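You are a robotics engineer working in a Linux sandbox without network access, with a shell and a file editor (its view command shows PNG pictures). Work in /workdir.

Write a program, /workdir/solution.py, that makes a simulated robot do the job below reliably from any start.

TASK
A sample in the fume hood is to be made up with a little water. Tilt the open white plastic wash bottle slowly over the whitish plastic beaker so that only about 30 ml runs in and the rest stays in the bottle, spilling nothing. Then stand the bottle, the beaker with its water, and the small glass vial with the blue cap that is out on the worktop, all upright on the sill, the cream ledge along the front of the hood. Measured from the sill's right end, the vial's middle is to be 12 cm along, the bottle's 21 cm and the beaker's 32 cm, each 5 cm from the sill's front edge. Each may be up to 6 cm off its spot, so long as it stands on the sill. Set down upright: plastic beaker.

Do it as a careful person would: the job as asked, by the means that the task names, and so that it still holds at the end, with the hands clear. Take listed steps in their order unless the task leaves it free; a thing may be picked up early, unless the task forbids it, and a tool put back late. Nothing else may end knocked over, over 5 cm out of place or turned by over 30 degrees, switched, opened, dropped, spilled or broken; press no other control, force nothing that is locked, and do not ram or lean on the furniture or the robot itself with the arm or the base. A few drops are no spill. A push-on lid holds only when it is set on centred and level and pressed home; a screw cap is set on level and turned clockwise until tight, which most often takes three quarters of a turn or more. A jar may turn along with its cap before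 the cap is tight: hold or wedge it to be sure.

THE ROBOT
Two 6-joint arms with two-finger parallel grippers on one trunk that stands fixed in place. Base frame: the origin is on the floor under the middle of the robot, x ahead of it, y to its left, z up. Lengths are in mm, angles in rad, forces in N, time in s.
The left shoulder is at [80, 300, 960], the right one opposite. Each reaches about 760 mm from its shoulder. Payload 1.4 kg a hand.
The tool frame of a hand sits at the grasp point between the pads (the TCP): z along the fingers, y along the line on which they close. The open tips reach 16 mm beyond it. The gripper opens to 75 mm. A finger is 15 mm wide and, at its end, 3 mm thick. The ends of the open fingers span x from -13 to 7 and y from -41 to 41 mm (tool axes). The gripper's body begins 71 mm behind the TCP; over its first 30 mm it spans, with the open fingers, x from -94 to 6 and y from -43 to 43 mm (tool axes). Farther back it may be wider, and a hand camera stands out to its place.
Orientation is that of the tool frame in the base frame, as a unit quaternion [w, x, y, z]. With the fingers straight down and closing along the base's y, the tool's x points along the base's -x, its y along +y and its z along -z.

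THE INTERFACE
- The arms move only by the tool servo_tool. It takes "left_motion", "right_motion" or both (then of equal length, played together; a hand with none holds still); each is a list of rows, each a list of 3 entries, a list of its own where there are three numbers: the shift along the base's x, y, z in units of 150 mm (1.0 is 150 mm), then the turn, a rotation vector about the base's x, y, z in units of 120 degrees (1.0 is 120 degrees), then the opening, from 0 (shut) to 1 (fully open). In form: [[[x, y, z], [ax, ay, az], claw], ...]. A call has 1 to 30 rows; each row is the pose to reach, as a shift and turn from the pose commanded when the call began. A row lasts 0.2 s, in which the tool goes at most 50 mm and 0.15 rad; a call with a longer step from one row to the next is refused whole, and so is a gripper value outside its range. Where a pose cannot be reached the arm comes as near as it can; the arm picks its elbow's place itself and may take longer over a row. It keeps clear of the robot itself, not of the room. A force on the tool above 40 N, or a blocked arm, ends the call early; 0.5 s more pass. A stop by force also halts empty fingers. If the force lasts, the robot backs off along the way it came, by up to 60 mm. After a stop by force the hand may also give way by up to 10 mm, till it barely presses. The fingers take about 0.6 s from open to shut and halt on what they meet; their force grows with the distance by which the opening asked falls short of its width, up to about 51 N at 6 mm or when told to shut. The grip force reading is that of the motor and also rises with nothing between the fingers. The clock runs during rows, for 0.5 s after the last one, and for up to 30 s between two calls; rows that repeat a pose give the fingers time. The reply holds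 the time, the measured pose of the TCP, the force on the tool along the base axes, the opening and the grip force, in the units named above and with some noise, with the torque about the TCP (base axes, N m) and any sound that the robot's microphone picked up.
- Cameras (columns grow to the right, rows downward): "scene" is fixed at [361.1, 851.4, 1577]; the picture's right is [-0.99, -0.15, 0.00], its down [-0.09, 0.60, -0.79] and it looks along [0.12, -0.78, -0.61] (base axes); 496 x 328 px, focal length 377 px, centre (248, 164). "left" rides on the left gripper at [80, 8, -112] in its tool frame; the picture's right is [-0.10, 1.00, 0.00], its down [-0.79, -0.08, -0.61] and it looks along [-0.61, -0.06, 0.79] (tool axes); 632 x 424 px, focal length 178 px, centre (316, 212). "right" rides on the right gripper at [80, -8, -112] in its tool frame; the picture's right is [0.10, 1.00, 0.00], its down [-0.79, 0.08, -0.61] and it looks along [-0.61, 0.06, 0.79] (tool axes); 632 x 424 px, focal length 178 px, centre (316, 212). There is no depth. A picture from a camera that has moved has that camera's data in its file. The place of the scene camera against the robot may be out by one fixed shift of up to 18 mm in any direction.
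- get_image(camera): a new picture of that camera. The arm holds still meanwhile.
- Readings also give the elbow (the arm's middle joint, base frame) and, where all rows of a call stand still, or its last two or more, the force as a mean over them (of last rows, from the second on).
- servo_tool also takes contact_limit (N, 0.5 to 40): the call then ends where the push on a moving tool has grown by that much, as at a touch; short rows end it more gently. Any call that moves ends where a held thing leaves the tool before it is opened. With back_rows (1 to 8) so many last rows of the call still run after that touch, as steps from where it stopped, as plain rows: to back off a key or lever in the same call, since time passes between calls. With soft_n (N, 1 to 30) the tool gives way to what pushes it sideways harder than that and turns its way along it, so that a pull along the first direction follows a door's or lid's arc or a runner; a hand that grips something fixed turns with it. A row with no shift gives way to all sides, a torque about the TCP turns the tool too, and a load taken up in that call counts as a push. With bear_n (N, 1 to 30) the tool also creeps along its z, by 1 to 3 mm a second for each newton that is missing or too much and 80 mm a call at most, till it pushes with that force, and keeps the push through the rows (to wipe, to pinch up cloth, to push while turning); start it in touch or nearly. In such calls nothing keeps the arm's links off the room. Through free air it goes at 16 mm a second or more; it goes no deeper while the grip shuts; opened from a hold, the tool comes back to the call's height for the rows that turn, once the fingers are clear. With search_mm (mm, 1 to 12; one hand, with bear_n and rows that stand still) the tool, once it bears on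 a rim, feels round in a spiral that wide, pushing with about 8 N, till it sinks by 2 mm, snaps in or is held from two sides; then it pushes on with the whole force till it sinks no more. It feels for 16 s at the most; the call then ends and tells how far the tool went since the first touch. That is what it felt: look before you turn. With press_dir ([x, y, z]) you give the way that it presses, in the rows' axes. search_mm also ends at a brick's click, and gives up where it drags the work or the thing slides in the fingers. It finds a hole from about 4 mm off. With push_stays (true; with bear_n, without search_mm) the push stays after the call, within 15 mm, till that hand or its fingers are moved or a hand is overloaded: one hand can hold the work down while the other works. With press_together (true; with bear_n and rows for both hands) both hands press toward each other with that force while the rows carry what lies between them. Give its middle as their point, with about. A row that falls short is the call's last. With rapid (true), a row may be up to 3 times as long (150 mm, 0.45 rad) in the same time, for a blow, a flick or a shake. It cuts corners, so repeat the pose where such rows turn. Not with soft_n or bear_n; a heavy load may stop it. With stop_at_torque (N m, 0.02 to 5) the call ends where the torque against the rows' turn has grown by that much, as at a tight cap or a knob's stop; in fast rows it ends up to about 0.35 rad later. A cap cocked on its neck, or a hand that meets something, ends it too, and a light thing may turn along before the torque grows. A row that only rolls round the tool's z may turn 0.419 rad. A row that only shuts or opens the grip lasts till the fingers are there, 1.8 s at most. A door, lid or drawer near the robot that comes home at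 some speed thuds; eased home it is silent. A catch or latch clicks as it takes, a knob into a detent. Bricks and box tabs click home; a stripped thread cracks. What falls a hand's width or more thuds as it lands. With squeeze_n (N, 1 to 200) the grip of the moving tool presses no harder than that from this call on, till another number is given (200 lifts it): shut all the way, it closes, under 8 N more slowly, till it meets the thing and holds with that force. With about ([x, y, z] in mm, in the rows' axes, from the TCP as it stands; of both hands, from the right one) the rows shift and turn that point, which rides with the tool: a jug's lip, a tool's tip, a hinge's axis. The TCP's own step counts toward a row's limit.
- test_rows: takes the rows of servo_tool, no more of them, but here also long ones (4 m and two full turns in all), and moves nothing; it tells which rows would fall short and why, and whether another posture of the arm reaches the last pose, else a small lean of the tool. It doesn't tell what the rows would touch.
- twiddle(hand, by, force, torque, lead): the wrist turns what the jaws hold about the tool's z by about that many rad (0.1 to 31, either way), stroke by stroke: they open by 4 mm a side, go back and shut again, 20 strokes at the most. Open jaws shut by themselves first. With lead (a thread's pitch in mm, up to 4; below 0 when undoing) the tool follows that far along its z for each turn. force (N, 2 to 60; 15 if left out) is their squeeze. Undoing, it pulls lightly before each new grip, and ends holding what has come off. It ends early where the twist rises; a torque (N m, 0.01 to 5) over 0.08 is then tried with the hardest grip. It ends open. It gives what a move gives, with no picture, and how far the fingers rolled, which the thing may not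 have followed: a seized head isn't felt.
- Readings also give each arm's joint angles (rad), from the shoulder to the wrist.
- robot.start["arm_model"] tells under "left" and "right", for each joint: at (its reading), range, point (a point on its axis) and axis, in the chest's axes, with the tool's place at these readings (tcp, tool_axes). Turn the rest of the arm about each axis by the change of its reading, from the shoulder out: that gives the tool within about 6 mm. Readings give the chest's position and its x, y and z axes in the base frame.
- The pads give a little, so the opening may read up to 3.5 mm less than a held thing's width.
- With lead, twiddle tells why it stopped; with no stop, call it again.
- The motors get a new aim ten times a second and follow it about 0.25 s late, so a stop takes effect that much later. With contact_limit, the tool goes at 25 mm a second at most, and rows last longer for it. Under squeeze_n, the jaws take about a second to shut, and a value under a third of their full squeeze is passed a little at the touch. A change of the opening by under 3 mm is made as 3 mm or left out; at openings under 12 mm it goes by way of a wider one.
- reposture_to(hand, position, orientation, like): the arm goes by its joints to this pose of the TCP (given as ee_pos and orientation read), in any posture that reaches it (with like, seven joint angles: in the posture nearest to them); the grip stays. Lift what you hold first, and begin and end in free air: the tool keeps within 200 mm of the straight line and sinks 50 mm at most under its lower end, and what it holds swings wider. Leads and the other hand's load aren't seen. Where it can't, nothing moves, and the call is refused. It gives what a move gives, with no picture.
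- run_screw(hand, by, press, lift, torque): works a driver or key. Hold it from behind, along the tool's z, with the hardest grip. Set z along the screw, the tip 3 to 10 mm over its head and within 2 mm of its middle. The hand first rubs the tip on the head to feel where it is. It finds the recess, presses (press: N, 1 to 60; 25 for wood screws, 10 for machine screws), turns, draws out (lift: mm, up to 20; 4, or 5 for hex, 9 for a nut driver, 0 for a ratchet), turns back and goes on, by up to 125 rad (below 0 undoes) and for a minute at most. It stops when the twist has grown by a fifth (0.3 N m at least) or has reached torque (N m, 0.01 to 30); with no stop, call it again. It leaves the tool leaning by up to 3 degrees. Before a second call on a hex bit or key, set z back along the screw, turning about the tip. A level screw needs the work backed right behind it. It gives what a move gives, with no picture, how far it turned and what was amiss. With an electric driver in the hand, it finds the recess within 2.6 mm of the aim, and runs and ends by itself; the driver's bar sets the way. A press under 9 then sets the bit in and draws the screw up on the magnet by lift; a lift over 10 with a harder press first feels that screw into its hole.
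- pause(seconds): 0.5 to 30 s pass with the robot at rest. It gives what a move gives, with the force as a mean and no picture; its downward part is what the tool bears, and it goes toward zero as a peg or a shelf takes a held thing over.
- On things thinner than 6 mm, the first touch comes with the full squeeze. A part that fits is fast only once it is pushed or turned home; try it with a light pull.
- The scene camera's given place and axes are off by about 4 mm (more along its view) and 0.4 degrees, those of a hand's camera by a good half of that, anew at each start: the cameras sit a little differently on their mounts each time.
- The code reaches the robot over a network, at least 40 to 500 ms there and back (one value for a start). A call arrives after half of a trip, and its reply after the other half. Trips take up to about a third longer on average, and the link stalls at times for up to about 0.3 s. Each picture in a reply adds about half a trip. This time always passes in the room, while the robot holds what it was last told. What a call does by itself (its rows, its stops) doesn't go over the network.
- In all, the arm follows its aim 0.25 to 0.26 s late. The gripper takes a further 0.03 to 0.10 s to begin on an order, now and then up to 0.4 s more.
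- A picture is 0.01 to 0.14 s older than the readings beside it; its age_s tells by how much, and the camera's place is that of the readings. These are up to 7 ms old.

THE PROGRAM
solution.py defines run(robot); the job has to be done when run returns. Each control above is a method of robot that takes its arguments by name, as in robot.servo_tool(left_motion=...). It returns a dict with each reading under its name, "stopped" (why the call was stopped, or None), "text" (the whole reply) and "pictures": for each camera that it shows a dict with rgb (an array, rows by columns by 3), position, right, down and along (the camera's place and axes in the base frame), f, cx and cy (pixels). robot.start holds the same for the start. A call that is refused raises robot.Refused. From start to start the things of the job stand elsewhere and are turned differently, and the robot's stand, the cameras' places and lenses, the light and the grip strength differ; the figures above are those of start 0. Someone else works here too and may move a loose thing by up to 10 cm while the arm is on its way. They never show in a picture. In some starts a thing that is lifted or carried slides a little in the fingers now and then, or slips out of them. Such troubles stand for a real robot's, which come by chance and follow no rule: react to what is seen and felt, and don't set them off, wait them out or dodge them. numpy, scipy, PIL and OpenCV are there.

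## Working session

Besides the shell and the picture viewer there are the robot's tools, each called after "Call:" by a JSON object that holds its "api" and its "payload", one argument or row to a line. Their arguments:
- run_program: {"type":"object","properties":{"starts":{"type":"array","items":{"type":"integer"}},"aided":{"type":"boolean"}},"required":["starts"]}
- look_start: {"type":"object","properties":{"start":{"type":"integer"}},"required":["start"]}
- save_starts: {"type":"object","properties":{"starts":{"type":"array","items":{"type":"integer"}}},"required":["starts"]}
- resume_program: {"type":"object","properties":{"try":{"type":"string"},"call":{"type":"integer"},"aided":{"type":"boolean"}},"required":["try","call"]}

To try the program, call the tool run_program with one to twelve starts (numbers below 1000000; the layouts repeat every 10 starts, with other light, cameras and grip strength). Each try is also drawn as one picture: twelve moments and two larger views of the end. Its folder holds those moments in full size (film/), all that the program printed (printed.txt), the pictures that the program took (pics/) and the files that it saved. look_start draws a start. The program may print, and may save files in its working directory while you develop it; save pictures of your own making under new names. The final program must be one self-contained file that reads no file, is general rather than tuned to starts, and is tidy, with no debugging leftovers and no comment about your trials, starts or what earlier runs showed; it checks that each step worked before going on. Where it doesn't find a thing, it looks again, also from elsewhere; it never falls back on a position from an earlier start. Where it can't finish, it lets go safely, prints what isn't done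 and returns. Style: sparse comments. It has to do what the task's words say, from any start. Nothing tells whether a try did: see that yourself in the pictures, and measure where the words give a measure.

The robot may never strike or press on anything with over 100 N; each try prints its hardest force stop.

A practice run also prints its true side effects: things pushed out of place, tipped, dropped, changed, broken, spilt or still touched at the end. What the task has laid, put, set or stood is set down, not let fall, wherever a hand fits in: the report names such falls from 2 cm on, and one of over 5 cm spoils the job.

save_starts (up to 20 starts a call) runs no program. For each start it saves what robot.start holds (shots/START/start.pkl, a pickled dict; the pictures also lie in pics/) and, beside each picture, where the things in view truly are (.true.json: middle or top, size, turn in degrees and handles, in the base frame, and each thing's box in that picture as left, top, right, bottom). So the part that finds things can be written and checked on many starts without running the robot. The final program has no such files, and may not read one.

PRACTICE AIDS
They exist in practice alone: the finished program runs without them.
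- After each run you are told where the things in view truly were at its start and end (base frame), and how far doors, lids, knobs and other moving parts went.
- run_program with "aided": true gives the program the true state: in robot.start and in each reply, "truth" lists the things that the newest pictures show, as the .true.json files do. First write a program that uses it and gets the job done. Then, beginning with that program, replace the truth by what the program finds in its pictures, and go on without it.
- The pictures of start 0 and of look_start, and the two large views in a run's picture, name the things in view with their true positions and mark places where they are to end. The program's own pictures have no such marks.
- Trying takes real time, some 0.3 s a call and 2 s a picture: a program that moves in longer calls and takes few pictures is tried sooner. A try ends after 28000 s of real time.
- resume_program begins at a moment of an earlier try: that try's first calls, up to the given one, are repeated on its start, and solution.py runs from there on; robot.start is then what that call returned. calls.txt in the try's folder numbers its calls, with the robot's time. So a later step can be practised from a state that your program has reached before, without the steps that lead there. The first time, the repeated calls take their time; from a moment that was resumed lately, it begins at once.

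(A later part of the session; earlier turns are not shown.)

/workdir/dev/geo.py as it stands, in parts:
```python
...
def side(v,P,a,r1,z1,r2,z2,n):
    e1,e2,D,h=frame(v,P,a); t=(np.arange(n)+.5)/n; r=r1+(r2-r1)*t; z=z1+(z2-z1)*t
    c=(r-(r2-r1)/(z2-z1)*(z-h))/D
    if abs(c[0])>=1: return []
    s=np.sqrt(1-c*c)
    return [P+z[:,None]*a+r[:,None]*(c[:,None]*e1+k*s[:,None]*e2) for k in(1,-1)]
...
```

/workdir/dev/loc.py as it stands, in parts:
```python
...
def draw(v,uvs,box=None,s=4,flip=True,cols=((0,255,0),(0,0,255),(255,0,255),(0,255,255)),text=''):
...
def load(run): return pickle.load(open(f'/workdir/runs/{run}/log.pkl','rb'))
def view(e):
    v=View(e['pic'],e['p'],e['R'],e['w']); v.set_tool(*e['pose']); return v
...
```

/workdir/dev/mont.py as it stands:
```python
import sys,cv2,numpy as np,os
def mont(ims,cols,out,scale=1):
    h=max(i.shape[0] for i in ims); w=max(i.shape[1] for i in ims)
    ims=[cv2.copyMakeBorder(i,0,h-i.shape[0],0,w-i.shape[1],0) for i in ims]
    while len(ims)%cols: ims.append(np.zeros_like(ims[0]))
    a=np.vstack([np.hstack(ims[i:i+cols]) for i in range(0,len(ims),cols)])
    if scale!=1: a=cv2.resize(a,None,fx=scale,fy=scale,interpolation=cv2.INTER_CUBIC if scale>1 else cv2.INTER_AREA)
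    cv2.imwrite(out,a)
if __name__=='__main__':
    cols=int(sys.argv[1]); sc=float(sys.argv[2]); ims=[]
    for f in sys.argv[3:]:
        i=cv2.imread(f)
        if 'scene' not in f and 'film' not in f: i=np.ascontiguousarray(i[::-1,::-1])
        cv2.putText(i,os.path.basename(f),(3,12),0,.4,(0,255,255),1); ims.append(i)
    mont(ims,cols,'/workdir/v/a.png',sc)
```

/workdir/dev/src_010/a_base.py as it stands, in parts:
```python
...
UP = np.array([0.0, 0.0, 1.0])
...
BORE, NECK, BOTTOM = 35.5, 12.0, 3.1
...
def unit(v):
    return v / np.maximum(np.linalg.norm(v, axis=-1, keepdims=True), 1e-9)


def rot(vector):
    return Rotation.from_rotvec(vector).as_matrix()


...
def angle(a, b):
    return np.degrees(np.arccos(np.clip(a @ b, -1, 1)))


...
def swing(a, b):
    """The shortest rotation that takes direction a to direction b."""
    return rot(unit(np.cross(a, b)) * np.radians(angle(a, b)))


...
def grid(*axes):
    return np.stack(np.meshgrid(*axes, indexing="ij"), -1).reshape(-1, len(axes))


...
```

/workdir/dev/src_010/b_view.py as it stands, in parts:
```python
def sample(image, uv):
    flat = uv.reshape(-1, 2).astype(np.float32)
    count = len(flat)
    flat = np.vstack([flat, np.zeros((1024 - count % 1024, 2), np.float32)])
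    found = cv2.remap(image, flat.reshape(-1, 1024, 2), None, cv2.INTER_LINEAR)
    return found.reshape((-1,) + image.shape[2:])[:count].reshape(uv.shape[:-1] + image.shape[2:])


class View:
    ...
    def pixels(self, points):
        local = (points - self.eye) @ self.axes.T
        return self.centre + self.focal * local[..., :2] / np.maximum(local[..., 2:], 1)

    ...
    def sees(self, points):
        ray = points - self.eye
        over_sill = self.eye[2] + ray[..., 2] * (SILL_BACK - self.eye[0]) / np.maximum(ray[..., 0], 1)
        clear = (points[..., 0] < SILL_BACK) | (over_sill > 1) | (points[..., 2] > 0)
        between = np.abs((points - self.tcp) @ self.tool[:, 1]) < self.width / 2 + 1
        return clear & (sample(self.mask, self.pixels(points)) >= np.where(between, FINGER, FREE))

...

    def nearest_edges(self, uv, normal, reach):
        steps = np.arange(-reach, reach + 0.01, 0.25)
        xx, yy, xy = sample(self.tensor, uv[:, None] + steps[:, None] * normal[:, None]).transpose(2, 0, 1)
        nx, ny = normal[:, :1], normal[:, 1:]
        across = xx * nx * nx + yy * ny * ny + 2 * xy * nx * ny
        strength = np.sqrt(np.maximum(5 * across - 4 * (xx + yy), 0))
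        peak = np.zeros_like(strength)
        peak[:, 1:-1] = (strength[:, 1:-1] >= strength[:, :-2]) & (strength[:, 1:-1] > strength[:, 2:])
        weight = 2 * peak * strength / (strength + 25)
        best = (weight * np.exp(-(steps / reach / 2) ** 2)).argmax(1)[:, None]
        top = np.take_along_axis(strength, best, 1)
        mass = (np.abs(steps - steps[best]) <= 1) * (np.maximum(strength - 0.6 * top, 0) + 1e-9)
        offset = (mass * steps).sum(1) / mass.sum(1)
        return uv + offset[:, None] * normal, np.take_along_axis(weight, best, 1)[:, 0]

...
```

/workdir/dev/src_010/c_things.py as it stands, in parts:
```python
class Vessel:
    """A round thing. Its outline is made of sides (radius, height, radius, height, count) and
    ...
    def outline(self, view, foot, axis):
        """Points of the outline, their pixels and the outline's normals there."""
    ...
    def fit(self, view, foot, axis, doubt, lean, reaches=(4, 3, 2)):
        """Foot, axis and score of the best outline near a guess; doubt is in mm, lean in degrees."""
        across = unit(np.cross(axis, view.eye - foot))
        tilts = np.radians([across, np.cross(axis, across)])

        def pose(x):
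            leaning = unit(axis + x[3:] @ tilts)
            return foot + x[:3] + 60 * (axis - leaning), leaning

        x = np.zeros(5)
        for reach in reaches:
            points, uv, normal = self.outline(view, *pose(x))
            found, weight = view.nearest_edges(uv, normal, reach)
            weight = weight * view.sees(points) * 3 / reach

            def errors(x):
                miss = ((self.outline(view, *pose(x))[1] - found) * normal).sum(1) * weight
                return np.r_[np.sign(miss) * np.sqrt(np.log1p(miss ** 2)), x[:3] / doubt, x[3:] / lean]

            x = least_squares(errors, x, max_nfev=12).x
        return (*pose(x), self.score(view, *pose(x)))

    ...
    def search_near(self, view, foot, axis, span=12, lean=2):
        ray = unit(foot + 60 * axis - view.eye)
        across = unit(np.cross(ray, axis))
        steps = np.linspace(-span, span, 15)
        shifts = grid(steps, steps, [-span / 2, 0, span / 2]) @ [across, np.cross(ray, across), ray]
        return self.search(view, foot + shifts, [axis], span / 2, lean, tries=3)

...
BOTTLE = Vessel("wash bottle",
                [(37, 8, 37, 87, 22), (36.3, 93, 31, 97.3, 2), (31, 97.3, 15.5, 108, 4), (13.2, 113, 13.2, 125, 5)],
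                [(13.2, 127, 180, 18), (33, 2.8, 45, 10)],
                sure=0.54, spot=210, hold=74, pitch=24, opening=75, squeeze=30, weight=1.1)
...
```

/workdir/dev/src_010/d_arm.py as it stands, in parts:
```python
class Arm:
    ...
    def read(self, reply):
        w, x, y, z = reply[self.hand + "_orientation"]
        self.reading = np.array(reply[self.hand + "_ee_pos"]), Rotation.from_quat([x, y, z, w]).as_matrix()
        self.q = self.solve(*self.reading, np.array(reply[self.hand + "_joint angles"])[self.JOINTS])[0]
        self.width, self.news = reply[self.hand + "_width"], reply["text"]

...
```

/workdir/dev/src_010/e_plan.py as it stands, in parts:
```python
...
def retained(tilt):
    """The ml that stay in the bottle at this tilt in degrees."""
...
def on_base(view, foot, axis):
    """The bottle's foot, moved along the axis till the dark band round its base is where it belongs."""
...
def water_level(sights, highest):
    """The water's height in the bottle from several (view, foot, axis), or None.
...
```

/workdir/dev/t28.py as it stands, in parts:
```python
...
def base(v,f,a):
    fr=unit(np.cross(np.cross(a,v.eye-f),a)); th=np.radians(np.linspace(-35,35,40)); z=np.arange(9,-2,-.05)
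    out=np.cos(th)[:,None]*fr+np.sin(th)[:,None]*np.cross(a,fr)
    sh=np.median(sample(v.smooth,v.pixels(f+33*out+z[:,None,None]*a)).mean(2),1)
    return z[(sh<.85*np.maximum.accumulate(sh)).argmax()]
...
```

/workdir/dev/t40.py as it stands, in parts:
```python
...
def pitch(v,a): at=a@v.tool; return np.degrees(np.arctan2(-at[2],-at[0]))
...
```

View /workdir/v/a.png

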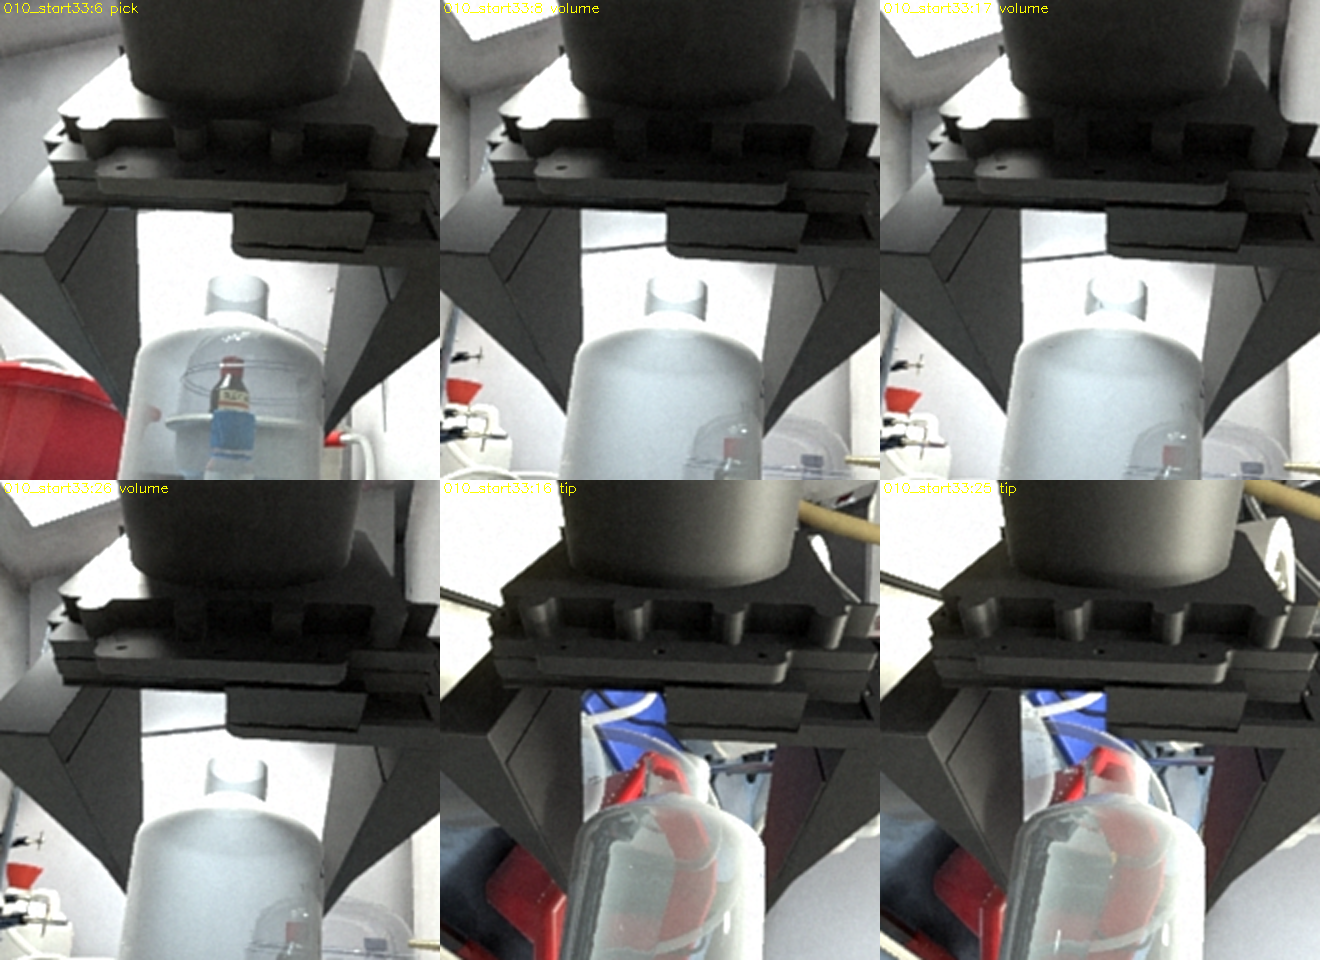

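```bash
cd /workdir; cat > dev/t51.py <<'EOF'
exec(open('/workdir/dev/loc.py').read())
runs=sorted(glob.glob('/workdir/runs/009_start*'))+sorted(glob.glob('/workdir/runs/010_start*'))
ims=[];R=[];W=[]
for r in runs:
    L=load(r.split('/')[-1])
    e=L[6]; f=e['fits'][0]; v=view(e)
    foot,axis,sc=BOTTLE.fit(v,f[1],UP,3,0.01,(3,3,2))
    p,uv,n=BOTTLE.outline(v,foot,axis)
    found,w=v.nearest_edges(uv,n,2); w=w*v.sees(p)
    c=v.pixels(foot+np.outer(BOTTLE.z,axis))
    s=np.sign(((uv-c)*n).sum(1)); 
    R.append(((found-uv)*n).sum(1)*s); W.append(w)
    if len(ims)<3: ims.append(draw(v,[uv,found[w>0.3]],s=3.2))
R=np.array(R);W=np.array(W)
np.set_printoptions(precision=2)
for i in range(len(BOTTLE.r)):
    if i%1==0 and (BOTTLE.z[i]>86 or BOTTLE.side[i]==0 or i%8<2): print('%d r%.1f z%.1f s%d a%.0f  res %.2f w %.2f'%(i,BOTTLE.r[i],BOTTLE.z[i],BOTTLE.side[i],np.degrees(BOTTLE.around[i]),(R[:,i]*W[:,i]).sum()/(W[:,i].sum()+1e-6),W[:,i].mean()))
mont(ims,3,'/workdir/v/a.png')
EOF
python3 dev/t51.py | pr -3 -t -w 150
```

```text
0 r37.0 z9.8 s1 a0  res -0.02 w 0.80		  53 r21.3 z104.0 s-1 a0  res -0.58 w 0.25	    74 r13.2 z127.0 s0 a-10  res -0.00 w 0.41
1 r37.0 z9.8 s-1 a0  res -0.88 w 0.22		  54 r17.4 z106.7 s1 a0	 res 0.01 w 0.70	    75 r13.2 z127.0 s0 a10  res -0.41 w 0.59
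8 r37.0 z24.2 s1 a0  res 0.04 w 0.73		  55 r17.4 z106.7 s-1 a0  res -1.12 w 0.19	    76 r13.2 z127.0 s0 a30  res 0.02 w 0.76
9 r37.0 z24.2 s-1 a0  res -1.08 w 0.23		  56 r13.2 z114.2 s1 a0	 res 0.26 w 0.68	    77 r13.2 z127.0 s0 a50  res 0.23 w 0.66
16 r37.0 z38.5 s1 a0  res -0.27 w 0.68		  57 r13.2 z114.2 s-1 a0  res 0.02 w 0.77	    78 r13.2 z127.0 s0 a70  res 0.14 w 1.09
17 r37.0 z38.5 s-1 a0  res 0.14 w 1.13		  58 r13.2 z116.6 s1 a0	 res -0.07 w 1.05	    79 r13.2 z127.0 s0 a90  res 0.15 w 1.05
24 r37.0 z52.9 s1 a0  res -0.50 w 0.49		  59 r13.2 z116.6 s-1 a0  res -0.37 w 0.96	    80 r13.2 z127.0 s0 a110  res 0.00 w 0.00
25 r37.0 z52.9 s-1 a0  res 0.00 w 1.25		  60 r13.2 z119.0 s1 a0	 res 0.03 w 1.10	    81 r13.2 z127.0 s0 a130  res 0.00 w 0.00
32 r37.0 z67.2 s1 a0  res -0.04 w 1.13		  61 r13.2 z119.0 s-1 a0  res -0.34 w 0.97	    82 r13.2 z127.0 s0 a150  res -0.65 w 0.31
33 r37.0 z67.2 s-1 a0  res 0.05 w 1.33		  62 r13.2 z121.4 s1 a0	 res -0.01 w 1.12	    83 r13.2 z127.0 s0 a170  res -0.63 w 0.55
40 r37.0 z81.6 s1 a0  res -0.01 w 0.65		  63 r13.2 z121.4 s-1 a0  res -0.43 w 0.96	    84 r33.0 z2.8 s0 a-40  res 0.00 w 0.00
41 r37.0 z81.6 s-1 a0  res 0.07 w 1.34		  64 r13.2 z123.8 s1 a0	 res -0.01 w 1.12	    85 r33.0 z2.8 s0 a-32  res 0.00 w 0.00
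44 r35.0 z94.1 s1 a0  res -0.02 w 0.80		  65 r13.2 z123.8 s-1 a0  res -0.18 w 0.96	    86 r33.0 z2.8 s0 a-22  res 0.00 w 0.00
45 r35.0 z94.1 s-1 a0  res -0.73 w 0.49		  66 r13.2 z127.0 s0 a-170  res -0.52 w 0.50	    87 r33.0 z2.8 s0 a-14  res 0.00 w 0.00
46 r32.3 z96.2 s1 a0  res -0.18 w 0.78		  67 r13.2 z127.0 s0 a-150  res -0.64 w 0.56	    88 r33.0 z2.8 s0 a-4  res 0.00 w 0.00
47 r32.3 z96.2 s-1 a0  res -1.04 w 0.49		  68 r13.2 z127.0 s0 a-130  res -0.72 w 0.67	    89 r33.0 z2.8 s0 a5	 res 0.00 w 0.00
48 r29.1 z98.6 s1 a0  res -0.51 w 0.83		  69 r13.2 z127.0 s0 a-110  res -1.53 w 0.10	    90 r33.0 z2.8 s0 a14  res 0.00 w 0.00
49 r29.1 z98.6 s-1 a0  res -1.30 w 0.21		  70 r13.2 z127.0 s0 a-90  res -0.05 w 0.85	    91 r33.0 z2.8 s0 a22  res 0.00 w 0.00
50 r25.2 z101.3 s1 a0  res 0.12 w 0.69		  71 r13.2 z127.0 s0 a-70  res 0.10 w 0.89	    92 r33.0 z2.8 s0 a32  res 0.00 w 0.00
51 r25.2 z101.3 s-1 a0	res -0.58 w 0.18	  72 r13.2 z127.0 s0 a-50  res 0.49 w 0.78	    93 r33.0 z2.8 s0 a40  res 0.00 w 0.00
52 r21.3 z104.0 s1 a0  res 0.13 w 0.58		  73 r13.2 z127.0 s0 a-30  res 0.46 w 0.58
```

View /workdir/v/a.png

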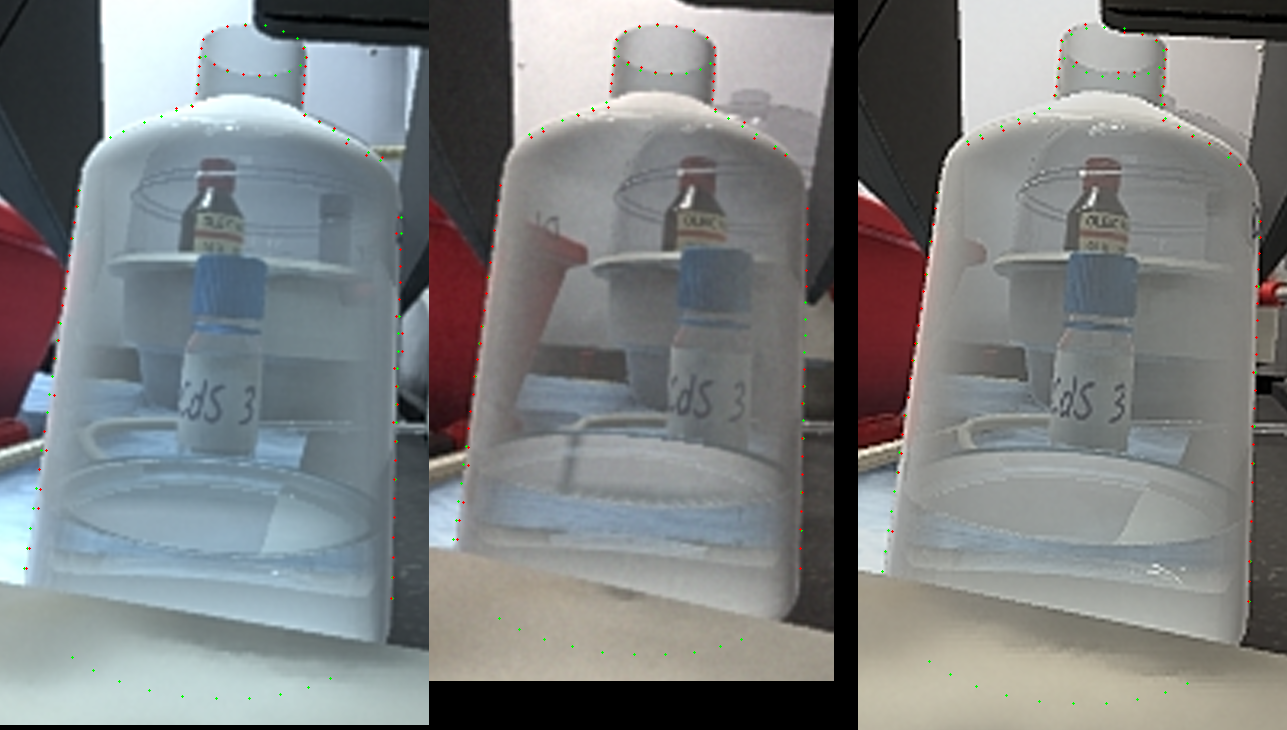

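```bash
cd /workdir; cat > dev/t52.py <<'EOF'
exec(open('/workdir/dev/loc.py').read())
runs=[r.split('/')[-1] for r in sorted(glob.glob('/workdir/runs/009_start*'))+sorted(glob.glob('/workdir/runs/010_start*'))]
D=[]
box=grid([-37,37],[-37,37],[-63,63])
for r in runs:
    L=load(r); e6=L[6]; t6=e6['truth']['wash bottle']
    B0=e6['pose'][1].T@rot(np.radians(t6['yaw']+90)*UP)
    p0=np.degrees(np.arctan2(-B0[2,2],-B0[0,2]))
    print(r,'grasp pitch %.1f'%p0)
    s=''
    for i,e in enumerate(L):
        t=e['truth'].get('wash bottle')
        if i>6 and e['cam']=='right' and e['w']<74 and e['w']>68 and t and e['fits'] and e['fits'][0][0]=='wash bottle':
            tool=e['pose'][1]; f=e['fits'][0]; at=f[2]@tool
            pf=np.degrees(np.arctan2(-at[2],-at[0])); roll=np.arcsin(at[1])
            ps=np.arange(18,40,0.05); c=[]
            Bs=rot(np.radians(p0-ps)[:,None]*[0,1,0])@B0
            Bs=np.array([swing(b[:,2],unit(b[:,2]*[1,0,1])*np.cos(roll)+[0,np.sin(roll),0])@b for b in Bs])
            W=tool@Bs
            tilt=np.degrees(np.arccos(W[:,2,2])); ext=np.abs(W[:,2,:])@[74,74,126]
            c=((tilt-t['tilt'])/0.35)**2+((ext-np.diff(t.get('foot_top_z',[0,126]))[0])/0.5)**2*('foot_top_z' in t)+((ps-pf)/4)**2
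            k=c.argmin()
            v=view(e); neck=v.pixels(f[1]+127*f[2]); base=v.pixels(f[1]+3*f[2])
            D.append(dict(run=r,i=i,pitch=ps[k],fit=pf,tilt=tilt[k],true=t['tilt'],c=c[k],tag=e['tag'],cost=c))
            s+=' | %d t%d %.1f/%.1f n%.1f b%.1f'%(i,t['tilt'],ps[k],pf,neck[1],base[1])
    print(s)
pickle.dump(D,open('/workdir/dev/pitch.pkl','wb'))
EOF
python3 dev/t52.py
```

```text
009_start20 grasp pitch 26.0
 | 7 t1 26.0/26.1 n263.5 b92.7 | 8 t1 25.9/28.9 n263.1 b94.0 | 9 t5 25.7/28.9 n262.9 b93.8 | 10 t7 26.0/29.0 n262.7 b93.8 | 12 t3 25.9/28.3 n262.6 b93.5 | 13 t85 24.1/26.2 n264.3 b93.6 | 15 t1 24.6/26.4 n263.6 b92.8 | 16 t2 25.7/26.6 n263.5 b92.9 | 17 t4 26.2/29.1 n262.9 b94.4 | 19 t3 26.6/29.0 n263.1 b93.7 | 20 t87 22.8/26.5 n264.8 b99.0 | 22 t1 27.8/27.1 n265.3 b91.3 | 23 t2 26.1/27.5 n265.3 b91.4 | 24 t5 26.1/27.2 n265.2 b91.3 | 26 t3 29.7/28.6 n265.8 b91.6 | 27 t88 25.5/29.1 n266.2 b92.8 | 29 t3 32.4/32.6 n266.2 b92.1 | 30 t2 35.9/33.1 n266.2 b92.3 | 31 t3 30.9/32.9 n266.1 b92.3 | 32 t3 31.0/33.1 n265.9 b92.2 | 33 t1 33.7/33.0 n266.1 b92.2 | 34 t4 30.5/32.9 n266.1 b92.3 | 35 t2 35.9/33.0 n265.9 b92.2 | 36 t3 31.0/33.2 n265.8 b92.2 | 37 t3 37.1/33.1 n266.1 b92.2 | 38 t3 31.5/33.0 n265.9 b92.1 | 39 t3 37.0/33.1 n266.1 b92.3 | 40 t2 30.4/33.8 n265.9 b92.4 | 41 t2 35.5/33.9 n265.8 b92.4 | 42 t3 36.7/34.0 n265.7 b92.5
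009_start21 grasp pitch 26.1
 | 7 t1 27.9/27.1 n263.1 b99.6 | 8 t1 28.6/28.4 n263.1 b99.1 | 9 t4 25.9/28.5 n263.1 b99.3 | 10 t4 28.7/29.3 n257.5 b93.2 | 12 t1 30.2/29.8 n257.3 b93.4 | 13 t83 32.2/29.3 n258.1 b94.3 | 15 t5 34.0/35.0 n258.4 b96.1 | 16 t1 35.0/35.8 n258.0 b96.3 | 17 t2 37.5/35.8 n258.0 b96.4 | 18 t3 32.8/35.7 n258.1 b96.3 | 19 t3 33.5/35.6 n258.0 b96.2 | 20 t3 33.3/35.7 n257.9 b96.2 | 21 t2 33.4/36.4 n258.0 b96.6 | 22 t3 33.4/36.6 n258.0 b96.6 | 23 t2 34.0/36.6 n257.9 b96.5
009_start22 grasp pitch 25.8
 | 7 t1 25.2/26.1 n261.5 b89.6 | 8 t0 26.1/26.1 n261.4 b89.6 | 9 t3 31.5/29.3 n263.2 b95.3 | 10 t8 25.7/29.6 n263.0 b94.7 | 12 t4 25.6/28.3 n262.7 b93.8 | 13 t84 26.0/28.6 n263.8 b94.1 | 15 t2 30.0/27.9 n263.3 b93.8 | 16 t4 25.9/28.3 n263.1 b93.9 | 17 t6 25.8/28.2 n262.8 b93.8 | 18 t3 25.8/28.3 n263.2 b94.1 | 19 t2 30.1/28.4 n263.2 b94.1 | 20 t2 26.1/26.7 n263.5 b93.4
009_start24 grasp pitch 25.5
 | 7 t1 25.4/27.8 n262.3 b92.8 | 8 t2 25.4/27.9 n262.2 b92.7 | 9 t4 25.9/27.9 n262.3 b92.8 | 10 t6 25.6/28.2 n262.2 b92.9 | 12 t2 25.9/26.6 n261.9 b91.9 | 13 t82 25.1/25.6 n263.0 b92.6 | 15 t2 28.3/27.6 n264.3 b92.3 | 16 t0 28.7/28.6 n264.7 b90.9 | 17 t4 28.6/28.6 n264.7 b90.8 | 19 t0 28.1/28.8 n264.9 b90.8 | 20 t86 26.3/29.1 n265.0 b90.9 | 22 t2 31.2/30.3 n265.5 b92.4 | 23 t1 30.5/31.0 n265.4 b92.8 | 24 t4 30.9/31.1 n265.4 b92.9 | 25 t1 30.9/31.6 n265.4 b93.1 | 26 t1 30.5/31.7 n265.3 b93.1 | 27 t0 31.7/31.8 n265.4 b93.1
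010_start30 grasp pitch 24.4
 | 7 t1 24.3/25.3 n264.9 b99.8 | 8 t2 29.2/25.8 n264.9 b100.0 | 9 t4 24.1/26.0 n265.0 b100.2 | 10 t2 23.8/25.7 n264.8 b100.0 | 12 t1 24.0/25.7 n264.7 b99.9 | 13 t85 23.0/25.7 n266.0 b100.4 | 14 t94 23.9/25.6 n267.0 b100.4 | 16 t102 24.4/26.4 n265.3 b100.5 | 17 t2 24.3/26.1 n265.2 b100.2 | 18 t4 24.2/26.1 n264.8 b100.1 | 19 t2 28.0/25.9 n264.9 b100.0 | 20 t1 24.6/25.8 n265.5 b101.2 | 21 t1 24.0/26.1 n265.4 b100.3 | 22 t1 26.7/26.2 n265.4 b100.2
010_start31 grasp pitch 24.0
 | 7 t1 23.5/25.6 n258.4 b101.5 | 8 t4 23.5/26.3 n258.3 b101.7 | 9 t4 24.0/26.2 n258.4 b101.6 | 10 t3 23.9/25.9 n258.4 b101.5 | 12 t2 27.6/27.0 n258.4 b101.9 | 13 t86 23.1/25.5 n259.3 b101.9 | 14 t94 24.1/25.7 n259.2 b101.6 | 16 t103 23.9/26.5 n259.0 b102.0 | 17 t3 24.0/26.4 n258.4 b101.7 | 18 t5 23.8/26.6 n258.5 b101.7 | 19 t2 24.1/26.2 n258.5 b101.6 | 20 t2 24.0/26.2 n258.5 b101.6 | 21 t2 28.1/26.3 n258.6 b101.7 | 22 t2 28.1/26.5 n258.6 b101.7
010_start32 grasp pitch 24.0
 | 7 t0 24.0/24.9 n261.3 b96.4 | 8 t2 28.4/25.3 n261.2 b96.4 | 9 t4 24.0/25.3 n261.1 b96.4 | 10 t1 23.9/25.0 n261.2 b96.3 | 12 t1 25.8/25.4 n261.1 b96.4 | 13 t82 22.3/25.8 n263.0 b97.7 | 14 t92 23.7/25.5 n261.9 b96.8 | 16 t99 24.1/26.0 n262.1 b97.1 | 17 t3 23.4/25.2 n261.2 b96.4 | 18 t4 24.3/25.3 n261.1 b96.3 | 19 t1 26.0/24.9 n261.2 b96.3 | 20 t1 23.6/25.4 n261.4 b96.7 | 21 t1 26.7/25.7 n261.5 b97.0 | 22 t1 26.3/26.1 n261.4 b97.0
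010_start33 grasp pitch 24.0
 | 7 t1 23.5/25.0 n259.1 b94.7 | 8 t2 28.7/25.9 n257.9 b94.6 | 9 t5 23.9/25.6 n258.5 b94.8 | 10 t2 23.4/25.1 n257.6 b94.2 | 12 t1 23.7/26.0 n259.1 b95.1 | 13 t82 22.4/23.4 n259.7 b97.6 | 14 t90 24.2/23.6 n259.9 b97.7 | 16 t98 24.4/23.8 n259.9 b98.0 | 17 t1 26.2/25.4 n257.4 b94.2 | 18 t4 23.6/24.9 n257.7 b94.1 | 19 t1 25.5/24.9 n257.3 b94.1 | 21 t1 25.9/26.0 n258.6 b94.9 | 22 t86 22.5/25.1 n259.9 b95.0 | 23 t94 24.2/25.1 n259.6 b95.0 | 25 t100 24.8/25.6 n259.9 b95.2 | 26 t2 28.1/25.5 n257.8 b94.4 | 27 t4 23.8/25.4 n258.1 b94.4 | 28 t1 26.6/25.4 n258.1 b94.4 | 29 t1 26.5/25.8 n259.0 b94.8 | 30 t2 23.6/25.5 n258.2 b94.4 | 31 t1 26.3/25.9 n258.5 b94.7
```

```bash
cd /workdir; cat > dev/t53.py <<'EOF'
exec(open('/workdir/dev/loc.py').read())
TP={'010_start30':24.2,'010_start31':23.9,'010_start32':24.0,'010_start33':24.0}
ims=[];R=[];W=[];T=[]
for r,tp in TP.items():
    L=load(r)
    for i,e in enumerate(L):
        if i>6 and e['cam']=='right' and 68<e['w']<74 and e['fits'] and e['fits'][0][0]=='wash bottle':
            v=view(e); f=e['fits'][0]; at=f[2]@v.tool
            ax=v.tool@unit(np.array([-np.cos(np.radians(tp)),at[1],-np.sin(np.radians(tp))]))
            foot,axis,sc=BOTTLE.fit(v,f[1]+60*(f[2]-ax),ax,3,0.01,(3,2,2))
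            p,uv,n=BOTTLE.outline(v,foot,axis)
            found,w=v.nearest_edges(uv,n,2.5); w=w*v.sees(p)
            c=v.pixels(foot+np.outer(BOTTLE.z,axis)); s=np.sign(((uv-c)*n).sum(1))
            R.append(((found-uv)*n).sum(1)*s); W.append(w); T.append(angle(axis,UP)>45)
            if (r,i) in (('010_start33',9),('010_start33',16),('010_start31',9)): ims.append(draw(v,[uv,found[w>0.3]],s=4))
R=np.array(R);W=np.array(W);T=np.array(T)
np.set_printoptions(precision=2)
for i in range(len(BOTTLE.r)):
    if (BOTTLE.z[i]>86 or BOTTLE.side[i]==0 or i%6<2): print('%d z%.0f s%d a%.0f'%(i,BOTTLE.z[i],BOTTLE.side[i],np.degrees(BOTTLE.around[i])),*['%.2f(%.1f)'%((R[m,i]*W[m,i]).sum()/(W[m,i].sum()+1e-6),W[m,i].mean()) for m in (~T,T)])
mont(ims,3,'/workdir/v/a.png')
EOF
python3 dev/t53.py | pr -3 -t -w 130
```

```text
0 z10 s1 a0 -0.23(0.8) 0.02(1.1)	   50 z101 s1 a0 0.06(0.9) 0.52(1.0)	      72 z127 s0 a-50 1.45(0.7) 0.18(0.3)
1 z10 s-1 a0 -0.67(1.0) -0.93(0.7)	   51 z101 s-1 a0 -0.99(0.9) 0.37(0.8)	      73 z127 s0 a-30 1.21(0.3) -0.76(0.2)
6 z21 s1 a0 -0.21(0.5) -0.01(1.1)	   52 z104 s1 a0 -0.48(0.9) 0.09(0.8)	      74 z127 s0 a-10 0.41(0.4) 0.52(0.3)
7 z21 s-1 a0 -0.77(0.7) -0.63(0.7)	   53 z104 s-1 a0 -1.28(0.8) 0.40(0.9)	      75 z127 s0 a10 0.41(0.5) 0.26(0.6)
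12 z31 s1 a0 -0.38(0.5) -0.23(1.1)	   54 z107 s1 a0 -0.86(0.7) -1.67(0.2)	      76 z127 s0 a30 1.17(0.7) -0.11(0.8)
13 z31 s-1 a0 -0.17(1.1) -0.16(0.7)	   55 z107 s-1 a0 -1.59(0.4) -0.54(0.6)	      77 z127 s0 a50 1.17(1.0) 0.25(0.9)
18 z42 s1 a0 -0.19(0.5) 0.04(1.1)	   56 z114 s1 a0 0.86(0.2) 0.42(1.0)	      78 z127 s0 a70 0.20(1.0) 0.20(1.1)
19 z42 s-1 a0 -0.58(0.6) -0.09(0.8)	   57 z114 s-1 a0 1.13(0.3) 0.09(0.6)	      79 z127 s0 a90 -0.19(1.2) 0.43(1.0)
24 z53 s1 a0 -0.35(0.6) -0.23(1.2)	   58 z117 s1 a0 -0.07(1.2) 0.35(1.0)	      80 z127 s0 a110 -1.90(0.3) 0.27(0.0)
25 z53 s-1 a0 -0.55(0.7) 0.25(0.8)	   59 z117 s-1 a0 0.06(1.0) -0.33(0.7)	      81 z127 s0 a130 -1.86(0.0) 0.00(0.0)
30 z64 s1 a0 -0.66(0.5) -0.25(1.2)	   60 z119 s1 a0 -0.14(1.2) 0.34(1.0)	      82 z127 s0 a150 -1.64(0.2) -0.43(0.0)
31 z64 s-1 a0 -0.93(0.7) -0.29(0.7)	   61 z119 s-1 a0 -0.14(1.0) -0.45(0.8)	      83 z127 s0 a170 -0.32(0.5) -0.23(0.1)
36 z74 s1 a0 0.35(0.7) 0.06(1.3)	   62 z121 s1 a0 -0.19(1.3) 0.23(1.1)	      84 z3 s0 a-40 -0.06(0.9) -0.07(0.7)
37 z74 s-1 a0 0.27(1.2) 0.16(0.7)	   63 z121 s-1 a0 -0.06(1.1) -0.42(0.7)	      85 z3 s0 a-32 0.10(0.9) -0.01(0.8)
42 z85 s1 a0 -0.18(0.4) -0.16(1.2)	   64 z124 s1 a0 -0.27(1.3) 0.41(1.2)	      86 z3 s0 a-22 0.20(0.9) -0.04(0.6)
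43 z85 s-1 a0 0.35(1.2) 0.13(0.7)	   65 z124 s-1 a0 -0.01(1.0) 0.31(0.5)	      87 z3 s0 a-14 0.20(0.8) -0.26(0.6)
44 z94 s1 a0 1.29(0.7) 0.81(1.0)	   66 z127 s0 a-170 -0.39(0.5) -0.87(0.5)     88 z3 s0 a-4 0.02(0.7) -0.09(0.6)
45 z94 s-1 a0 0.13(0.9) 0.09(0.8)	   67 z127 s0 a-150 -1.65(0.4) -0.06(0.7)     89 z3 s0 a5 0.09(0.5) -0.03(0.5)
46 z96 s1 a0 1.29(0.5) 1.17(1.1)	   68 z127 s0 a-130 -1.60(0.5) -0.24(0.7)     90 z3 s0 a14 0.09(0.7) 0.29(0.7)
47 z96 s-1 a0 0.20(0.9) 0.06(0.6)	   69 z127 s0 a-110 -1.76(0.4) -0.45(0.3)     91 z3 s0 a22 0.14(0.8) 0.19(0.6)
48 z99 s1 a0 0.99(0.7) 0.88(1.0)	   70 z127 s0 a-90 0.21(0.9) -0.27(0.4)	      92 z3 s0 a32 0.09(0.9) -0.09(0.6)
49 z99 s-1 a0 -0.45(0.9) 0.36(0.7)	   71 z127 s0 a-70 0.80(0.7) 0.40(0.4)	      93 z3 s0 a40 0.06(0.8) 0.05(0.7)
```

View /workdir/v/a.png

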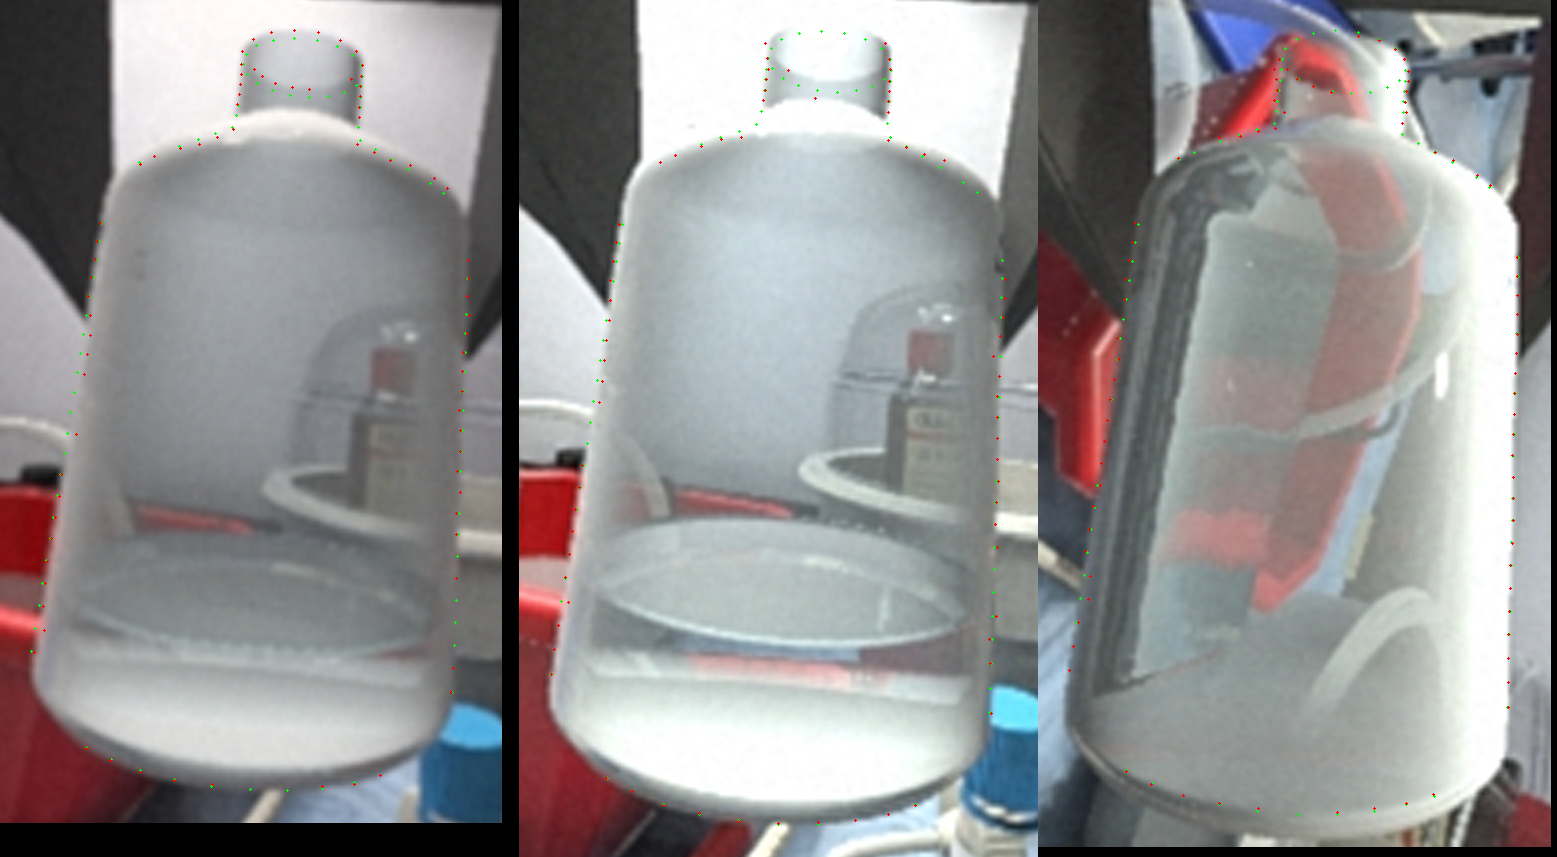

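```bash
cd /workdir
python3 - <<'EOF'
import re
p='/workdir/src/b_view.py'; s=open(p).read()
old=s[s.index("    def nearest_edges"):s.index("        weight = 2 * peak")]
new='''    def nearest_edges(self, uv, normal, reach, rising):
        """The strongest edges near these pixels; where rising is set, only those that go from dark to light."""
        steps = np.arange(-reach, reach + 0.01, 0.25)
        lines = uv[:, None] + steps[:, None] * normal[:, None]
        xx, yy, xy = sample(self.tensor, lines).transpose(2, 0, 1)
        nx, ny = normal[:, :1], normal[:, 1:]
        across = xx * nx * nx + yy * ny * ny + 2 * xy * nx * ny
        strength = np.sqrt(np.maximum(5 * across - 4 * (xx + yy), 0))
        slope = np.gradient(sample(self.smooth, lines).min(2), 0.25, axis=1)
        strength[rising] = np.maximum(SIGN * slope[rising], 0)
        peak = np.zeros_like(strength)
        peak[:, 1:-1] = (strength[:, 1:-1] >= strength[:, :-2]) & (strength[:, 1:-1] > strength[:, 2:])
'''
s=s.replace(old,new); open(p,'w').write(s)
p='/workdir/src/c_things.py'; s=open(p).read()
s=s.replace("view.nearest_edges(uv, normal, reach)","view.nearest_edges(uv, normal, reach, (self.z < 3) & (self is BOTTLE))")
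open(p,'w').write(s)
EOF
cat > dev/t54.py <<'EOF'
exec(open('/workdir/dev/loc.py').read())
runs=[r.split('/')[-1] for r in sorted(glob.glob('/workdir/runs/009_start*'))+sorted(glob.glob('/workdir/runs/010_start*'))]
DATA={}
for r in runs:
    L=load(r); e6=L[6]; v=view(e6); f=e6['fits'][0]
    g=((f[1]+74*f[2]-74*UP-v.tcp)@v.tool,UP@v.tool)
    DATA[r]=g,[(i,view(e),e['truth']['wash bottle']['tilt']) for i,e in enumerate(L) if 6<i<32 and e['cam']=='right' and 68<e['w']<74 and e['fits'] and e['fits'][0][0]=='wash bottle' and 'wash bottle' in e['truth']]
def pitch(a): return np.degrees(np.arctan2(-a[2],-a[0]))
def test(B,show=True,which=''):
    errs=[]
    for r,(g,views) in DATA.items():
        if which not in r: continue
        p0=pitch(g[1]); s='%s %.1f:'%(r,p0)
        for i,v,t in views:
            foot,axis,sc=B.fit(v,v.tcp+v.tool@g[0],v.tool@g[1],3,4,(3,3,2))
            *m,b=B.search_near(v,v.tcp+v.tool@g[0],v.tool@g[1],16,6) if '009' in r else (0,0,0)
            if b>sc+.1: foot,axis=m
            g=((foot-v.tcp)@v.tool,axis@v.tool); s+=' %s%.1f'%('P' if t>45 else '',pitch(g[1])-p0)
            if '010' in r: errs.append((pitch(g[1])-p0,t>45))
        if show: print(s)
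    errs=np.array(errs); P=errs[:,1]>0
    print('upright %.2f +- %.2f  pour %.2f +- %.2f'%(errs[~P,0].mean(),errs[~P,0].std(),errs[P,0].mean(),errs[P,0].std()))
if __name__=='__main__':
    for SIGN in (1,-1): test(BOTTLE,True,'010')
EOF
python3 dev/t54.py
```

```text
010_start30 24.4: 1.0 1.4 1.6 1.3 1.2 P0.6 P0.1 P-0.2 0.4 0.3 0.3 0.5 0.3 0.4
010_start31 24.0: 0.2 0.4 0.6 0.5 1.7 P-0.0 P-0.3 P-0.3 0.8 0.7 0.6 0.7 0.6 0.9
010_start32 24.0: 1.1 1.4 1.4 1.0 1.3 P1.3 P0.2 P0.0 -0.2 -0.3 -0.2 0.3 0.4 0.5
010_start33 24.0: -0.1 0.3 0.2 0.3 0.6 P-0.7 P-0.4 P-0.1 1.5 0.3 0.0 0.2 P-1.0 P-0.3 P-0.0 0.3 0.1 0.1 0.3 0.3 0.5
upright 0.59 +- 0.50  pour -0.07 +- 0.52
010_start30 24.4: 1.0 1.4 1.5 1.3 1.0 P1.4 P0.7 P-0.2 1.7 1.7 1.5 1.7 1.6 1.8
010_start31 24.0: 1.5 2.3 2.3 1.9 2.1 P-0.2 P-0.5 P-0.3 2.4 2.6 2.1 2.1 2.2 2.5
010_start32 24.0: 0.9 1.3 1.3 1.1 1.0 P0.7 P0.5 P0.0 1.2 1.4 0.9 1.5 1.7 2.1
010_start33 24.0: 1.1 2.4 1.6 0.7 1.1 P-0.6 P-0.2 P-0.4 1.5 1.5 0.8 1.1 P-0.8 P-0.4 P-0.2 1.5 1.4 1.2 1.7 1.4 1.8
upright 1.57 +- 0.48  pour -0.03 +- 0.57
```

```bash
cd /workdir; python3 - <<'EOF'
p='/workdir/src/b_view.py'; s=open(p).read()
s=s.replace("SIGN * slope","GAIN * slope")
open(p,'w').write(s)
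EOF
cat > dev/t55.py <<'EOF'
__name__='x'
exec(open('/workdir/dev/t54.py').read())
import types
f0=Vessel.fit
for GAIN in (1,3):
  for rs in ((3,3,2),(5,3,2),(5,4,2,2)):
    Vessel.fit=lambda s,v,f,a,d,l,r=None: f0(s,v,f,a,d,l,rs)
    print(GAIN,rs); test(BOTTLE,GAIN==3 and rs==(5,3,2),'010')
EOF
python3 dev/t55.py
```

```text
1 (3, 3, 2)
upright 0.59 +- 0.50  pour -0.07 +- 0.52
1 (5, 3, 2)
upright 0.31 +- 0.37  pour -0.22 +- 0.32
1 (5, 4, 2, 2)
upright 0.29 +- 0.37  pour -0.24 +- 0.31
3 (3, 3, 2)
upright 0.90 +- 0.54  pour 0.60 +- 0.99
3 (5, 3, 2)
010_start30 24.4: 1.0 1.4 1.6 1.2 1.2 P0.7 P1.3 P1.9 1.6 1.7 1.3 1.4 0.3 0.4
010_start31 24.0: 0.1 0.4 0.5 0.5 1.5 P-0.0 P-0.3 P-0.2 0.7 0.7 0.5 0.6 0.6 0.8
010_start32 24.0: -0.6 -0.1 -0.3 -0.2 0.1 P0.2 P0.4 P-0.0 -0.3 -0.4 -0.3 0.1 0.3 0.4
010_start33 24.0: -0.2 0.4 0.2 0.3 0.6 P-0.7 P-0.5 P-0.1 0.4 0.2 0.1 0.2 P-1.0 P-0.3 P-0.0 0.4 0.1 0.1 0.3 0.4 0.5
upright 0.47 +- 0.56  pour 0.10 +- 0.73
3 (5, 4, 2, 2)
upright 0.44 +- 0.55  pour 0.07 +- 0.70
```

```bash
cd /workdir; sed -i 's/GAIN \* slope/slope/' src/b_view.py; cat > dev/t56.py <<'EOF'
__name__='x'
exec(open('/workdir/dev/t54.py').read())
def chain(r):
    g,views=DATA[r]; out={}
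    for i,v,t in views:
        guess=v.tcp+v.tool@g[0],v.tool@g[1]
        foot,axis,sc=BOTTLE.fit(v,*guess,3,4,(5,3,2))
        *m,b=BOTTLE.search_near(v,*guess,16,6)
        if b>sc+.1: foot,axis=m
        g=((foot-v.tcp)@v.tool,axis@v.tool); out[i]=(v,foot,axis,t,pitch(g[1]))
    return out
RES={r:chain(r) for r in DATA}
pickle.dump({r:{i:(o[1],o[2],o[3],o[4]) for i,o in c.items()} for r,c in RES.items()},open('/workdir/dev/chain.pkl','wb'))
for r,c in RES.items():
    L=load(r)
    print(r,' '.join('%s%.1f'%('P' if o[3]>45 else '',o[4]) for o in c.values()))
    if '010' not in r: continue
    S=[]
    for i,(v,foot,axis,t,p) in c.items():
        if t>96: print('   pour tilt %.1f (true %d) model %.1f'%(angle(axis,UP),t,retained(angle(axis,UP))))
        if L[i]['tag']=='volume':
            f2,a2,_=BOTTLE.fit(v,on_base(v,foot,axis),axis,1,1.5,(1.2,1.2))
            S.append(((v,foot,axis),(v,on_base(v,foot,axis),axis),(v,on_base(v,f2,a2),a2)))
            if len(S)==3:
                print('   vol',*['%.1f %s'%(3.959*(water_level([s[k] for s in S],40)-BOTTOM),np.array([3.959*((water_level([s[k]],40) or 0)-BOTTOM) for s in S]).round()) for k in range(3)]); S=[]
EOF
python3 dev/t56.py
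```

```text
009_start20 26.2 26.5 26.5 26.4 26.7 P26.2 26.5 26.6 26.5 26.5 P27.1 27.2 27.5 27.1 30.2 P29.6 31.5 32.0 31.7
009_start21 25.9 27.1 27.1 29.5 30.1 P29.2 33.8 34.1 33.5 33.5 33.6 33.7 34.2 34.5 34.6
009_start22 25.9 26.0 25.9 26.0 26.4 P26.0 25.8 25.8 25.8 26.2 26.2 26.3
009_start24 25.6 25.9 26.0 26.0 26.3 P25.7 27.8 28.5 28.5 28.7 P28.8 31.1 31.1 31.1 31.6 31.5 31.7
010_start30 24.3 24.8 24.8 24.6 24.4 P24.1 P24.3 P24.1 24.8 24.8 24.8 24.9 24.8 24.8
   vol 68.5 [68. 69. 69.] 68.6 [68. 70. 69.] 68.6 [68. 69. 69.]
   pour tilt 102.0 (true 102) model 41.9
   vol 37.3 [38. 38. 33.] 37.2 [38. 38. 33.] 37.3 [38. 38. 33.]
010_start31 24.3 24.6 24.6 24.6 25.7 P24.0 P23.8 P23.8 24.9 24.8 24.7 24.7 24.6 24.9
   vol 69.0 [67. 68. 70.] 68.6 [66. 68. 70.] 68.6 [66. 68. 70.]
   pour tilt 102.7 (true 103) model 39.3
   vol 34.5 [35. 35. 32.] 34.1 [35. 35. 32.] 34.4 [35. 35. 32.]
010_start32 23.5 23.9 23.8 23.9 24.2 P24.3 P24.2 P24.0 23.8 23.7 23.8 24.2 24.4 24.5
   vol 84.5 [84. 86. 84.] 84.7 [84. 86. 84.] 84.6 [84. 86. 84.]
   pour tilt 98.5 (true 99) model 58.9
   vol 57.3 [57. 57. 60.] 57.4 [57. 57. 61.] 57.6 [57. 57. 61.]
010_start33 23.8 24.5 24.2 24.3 24.7 P23.2 P23.6 P23.9 24.2 24.2 24.0 24.2 P23.1 P23.7 P24.1 24.4 24.2 24.2 24.4 24.4 24.5
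   vol 84.6 [85. 85. 84.] 85.2 [85. 86. 85.] 85.1 [85. 85. 85.]
   pour tilt 97.7 (true 98) model 63.2
   vol 65.2 [65. 63. 66.] 65.9 [66. 63. 67.] 65.6 [66. 63. 67.]
   pour tilt 100.0 (true 100) model 51.2
   vol 47.3 [48. 47. 47.] 47.6 [48. 47. 47.] 47.6 [48. 47. 47.]
```

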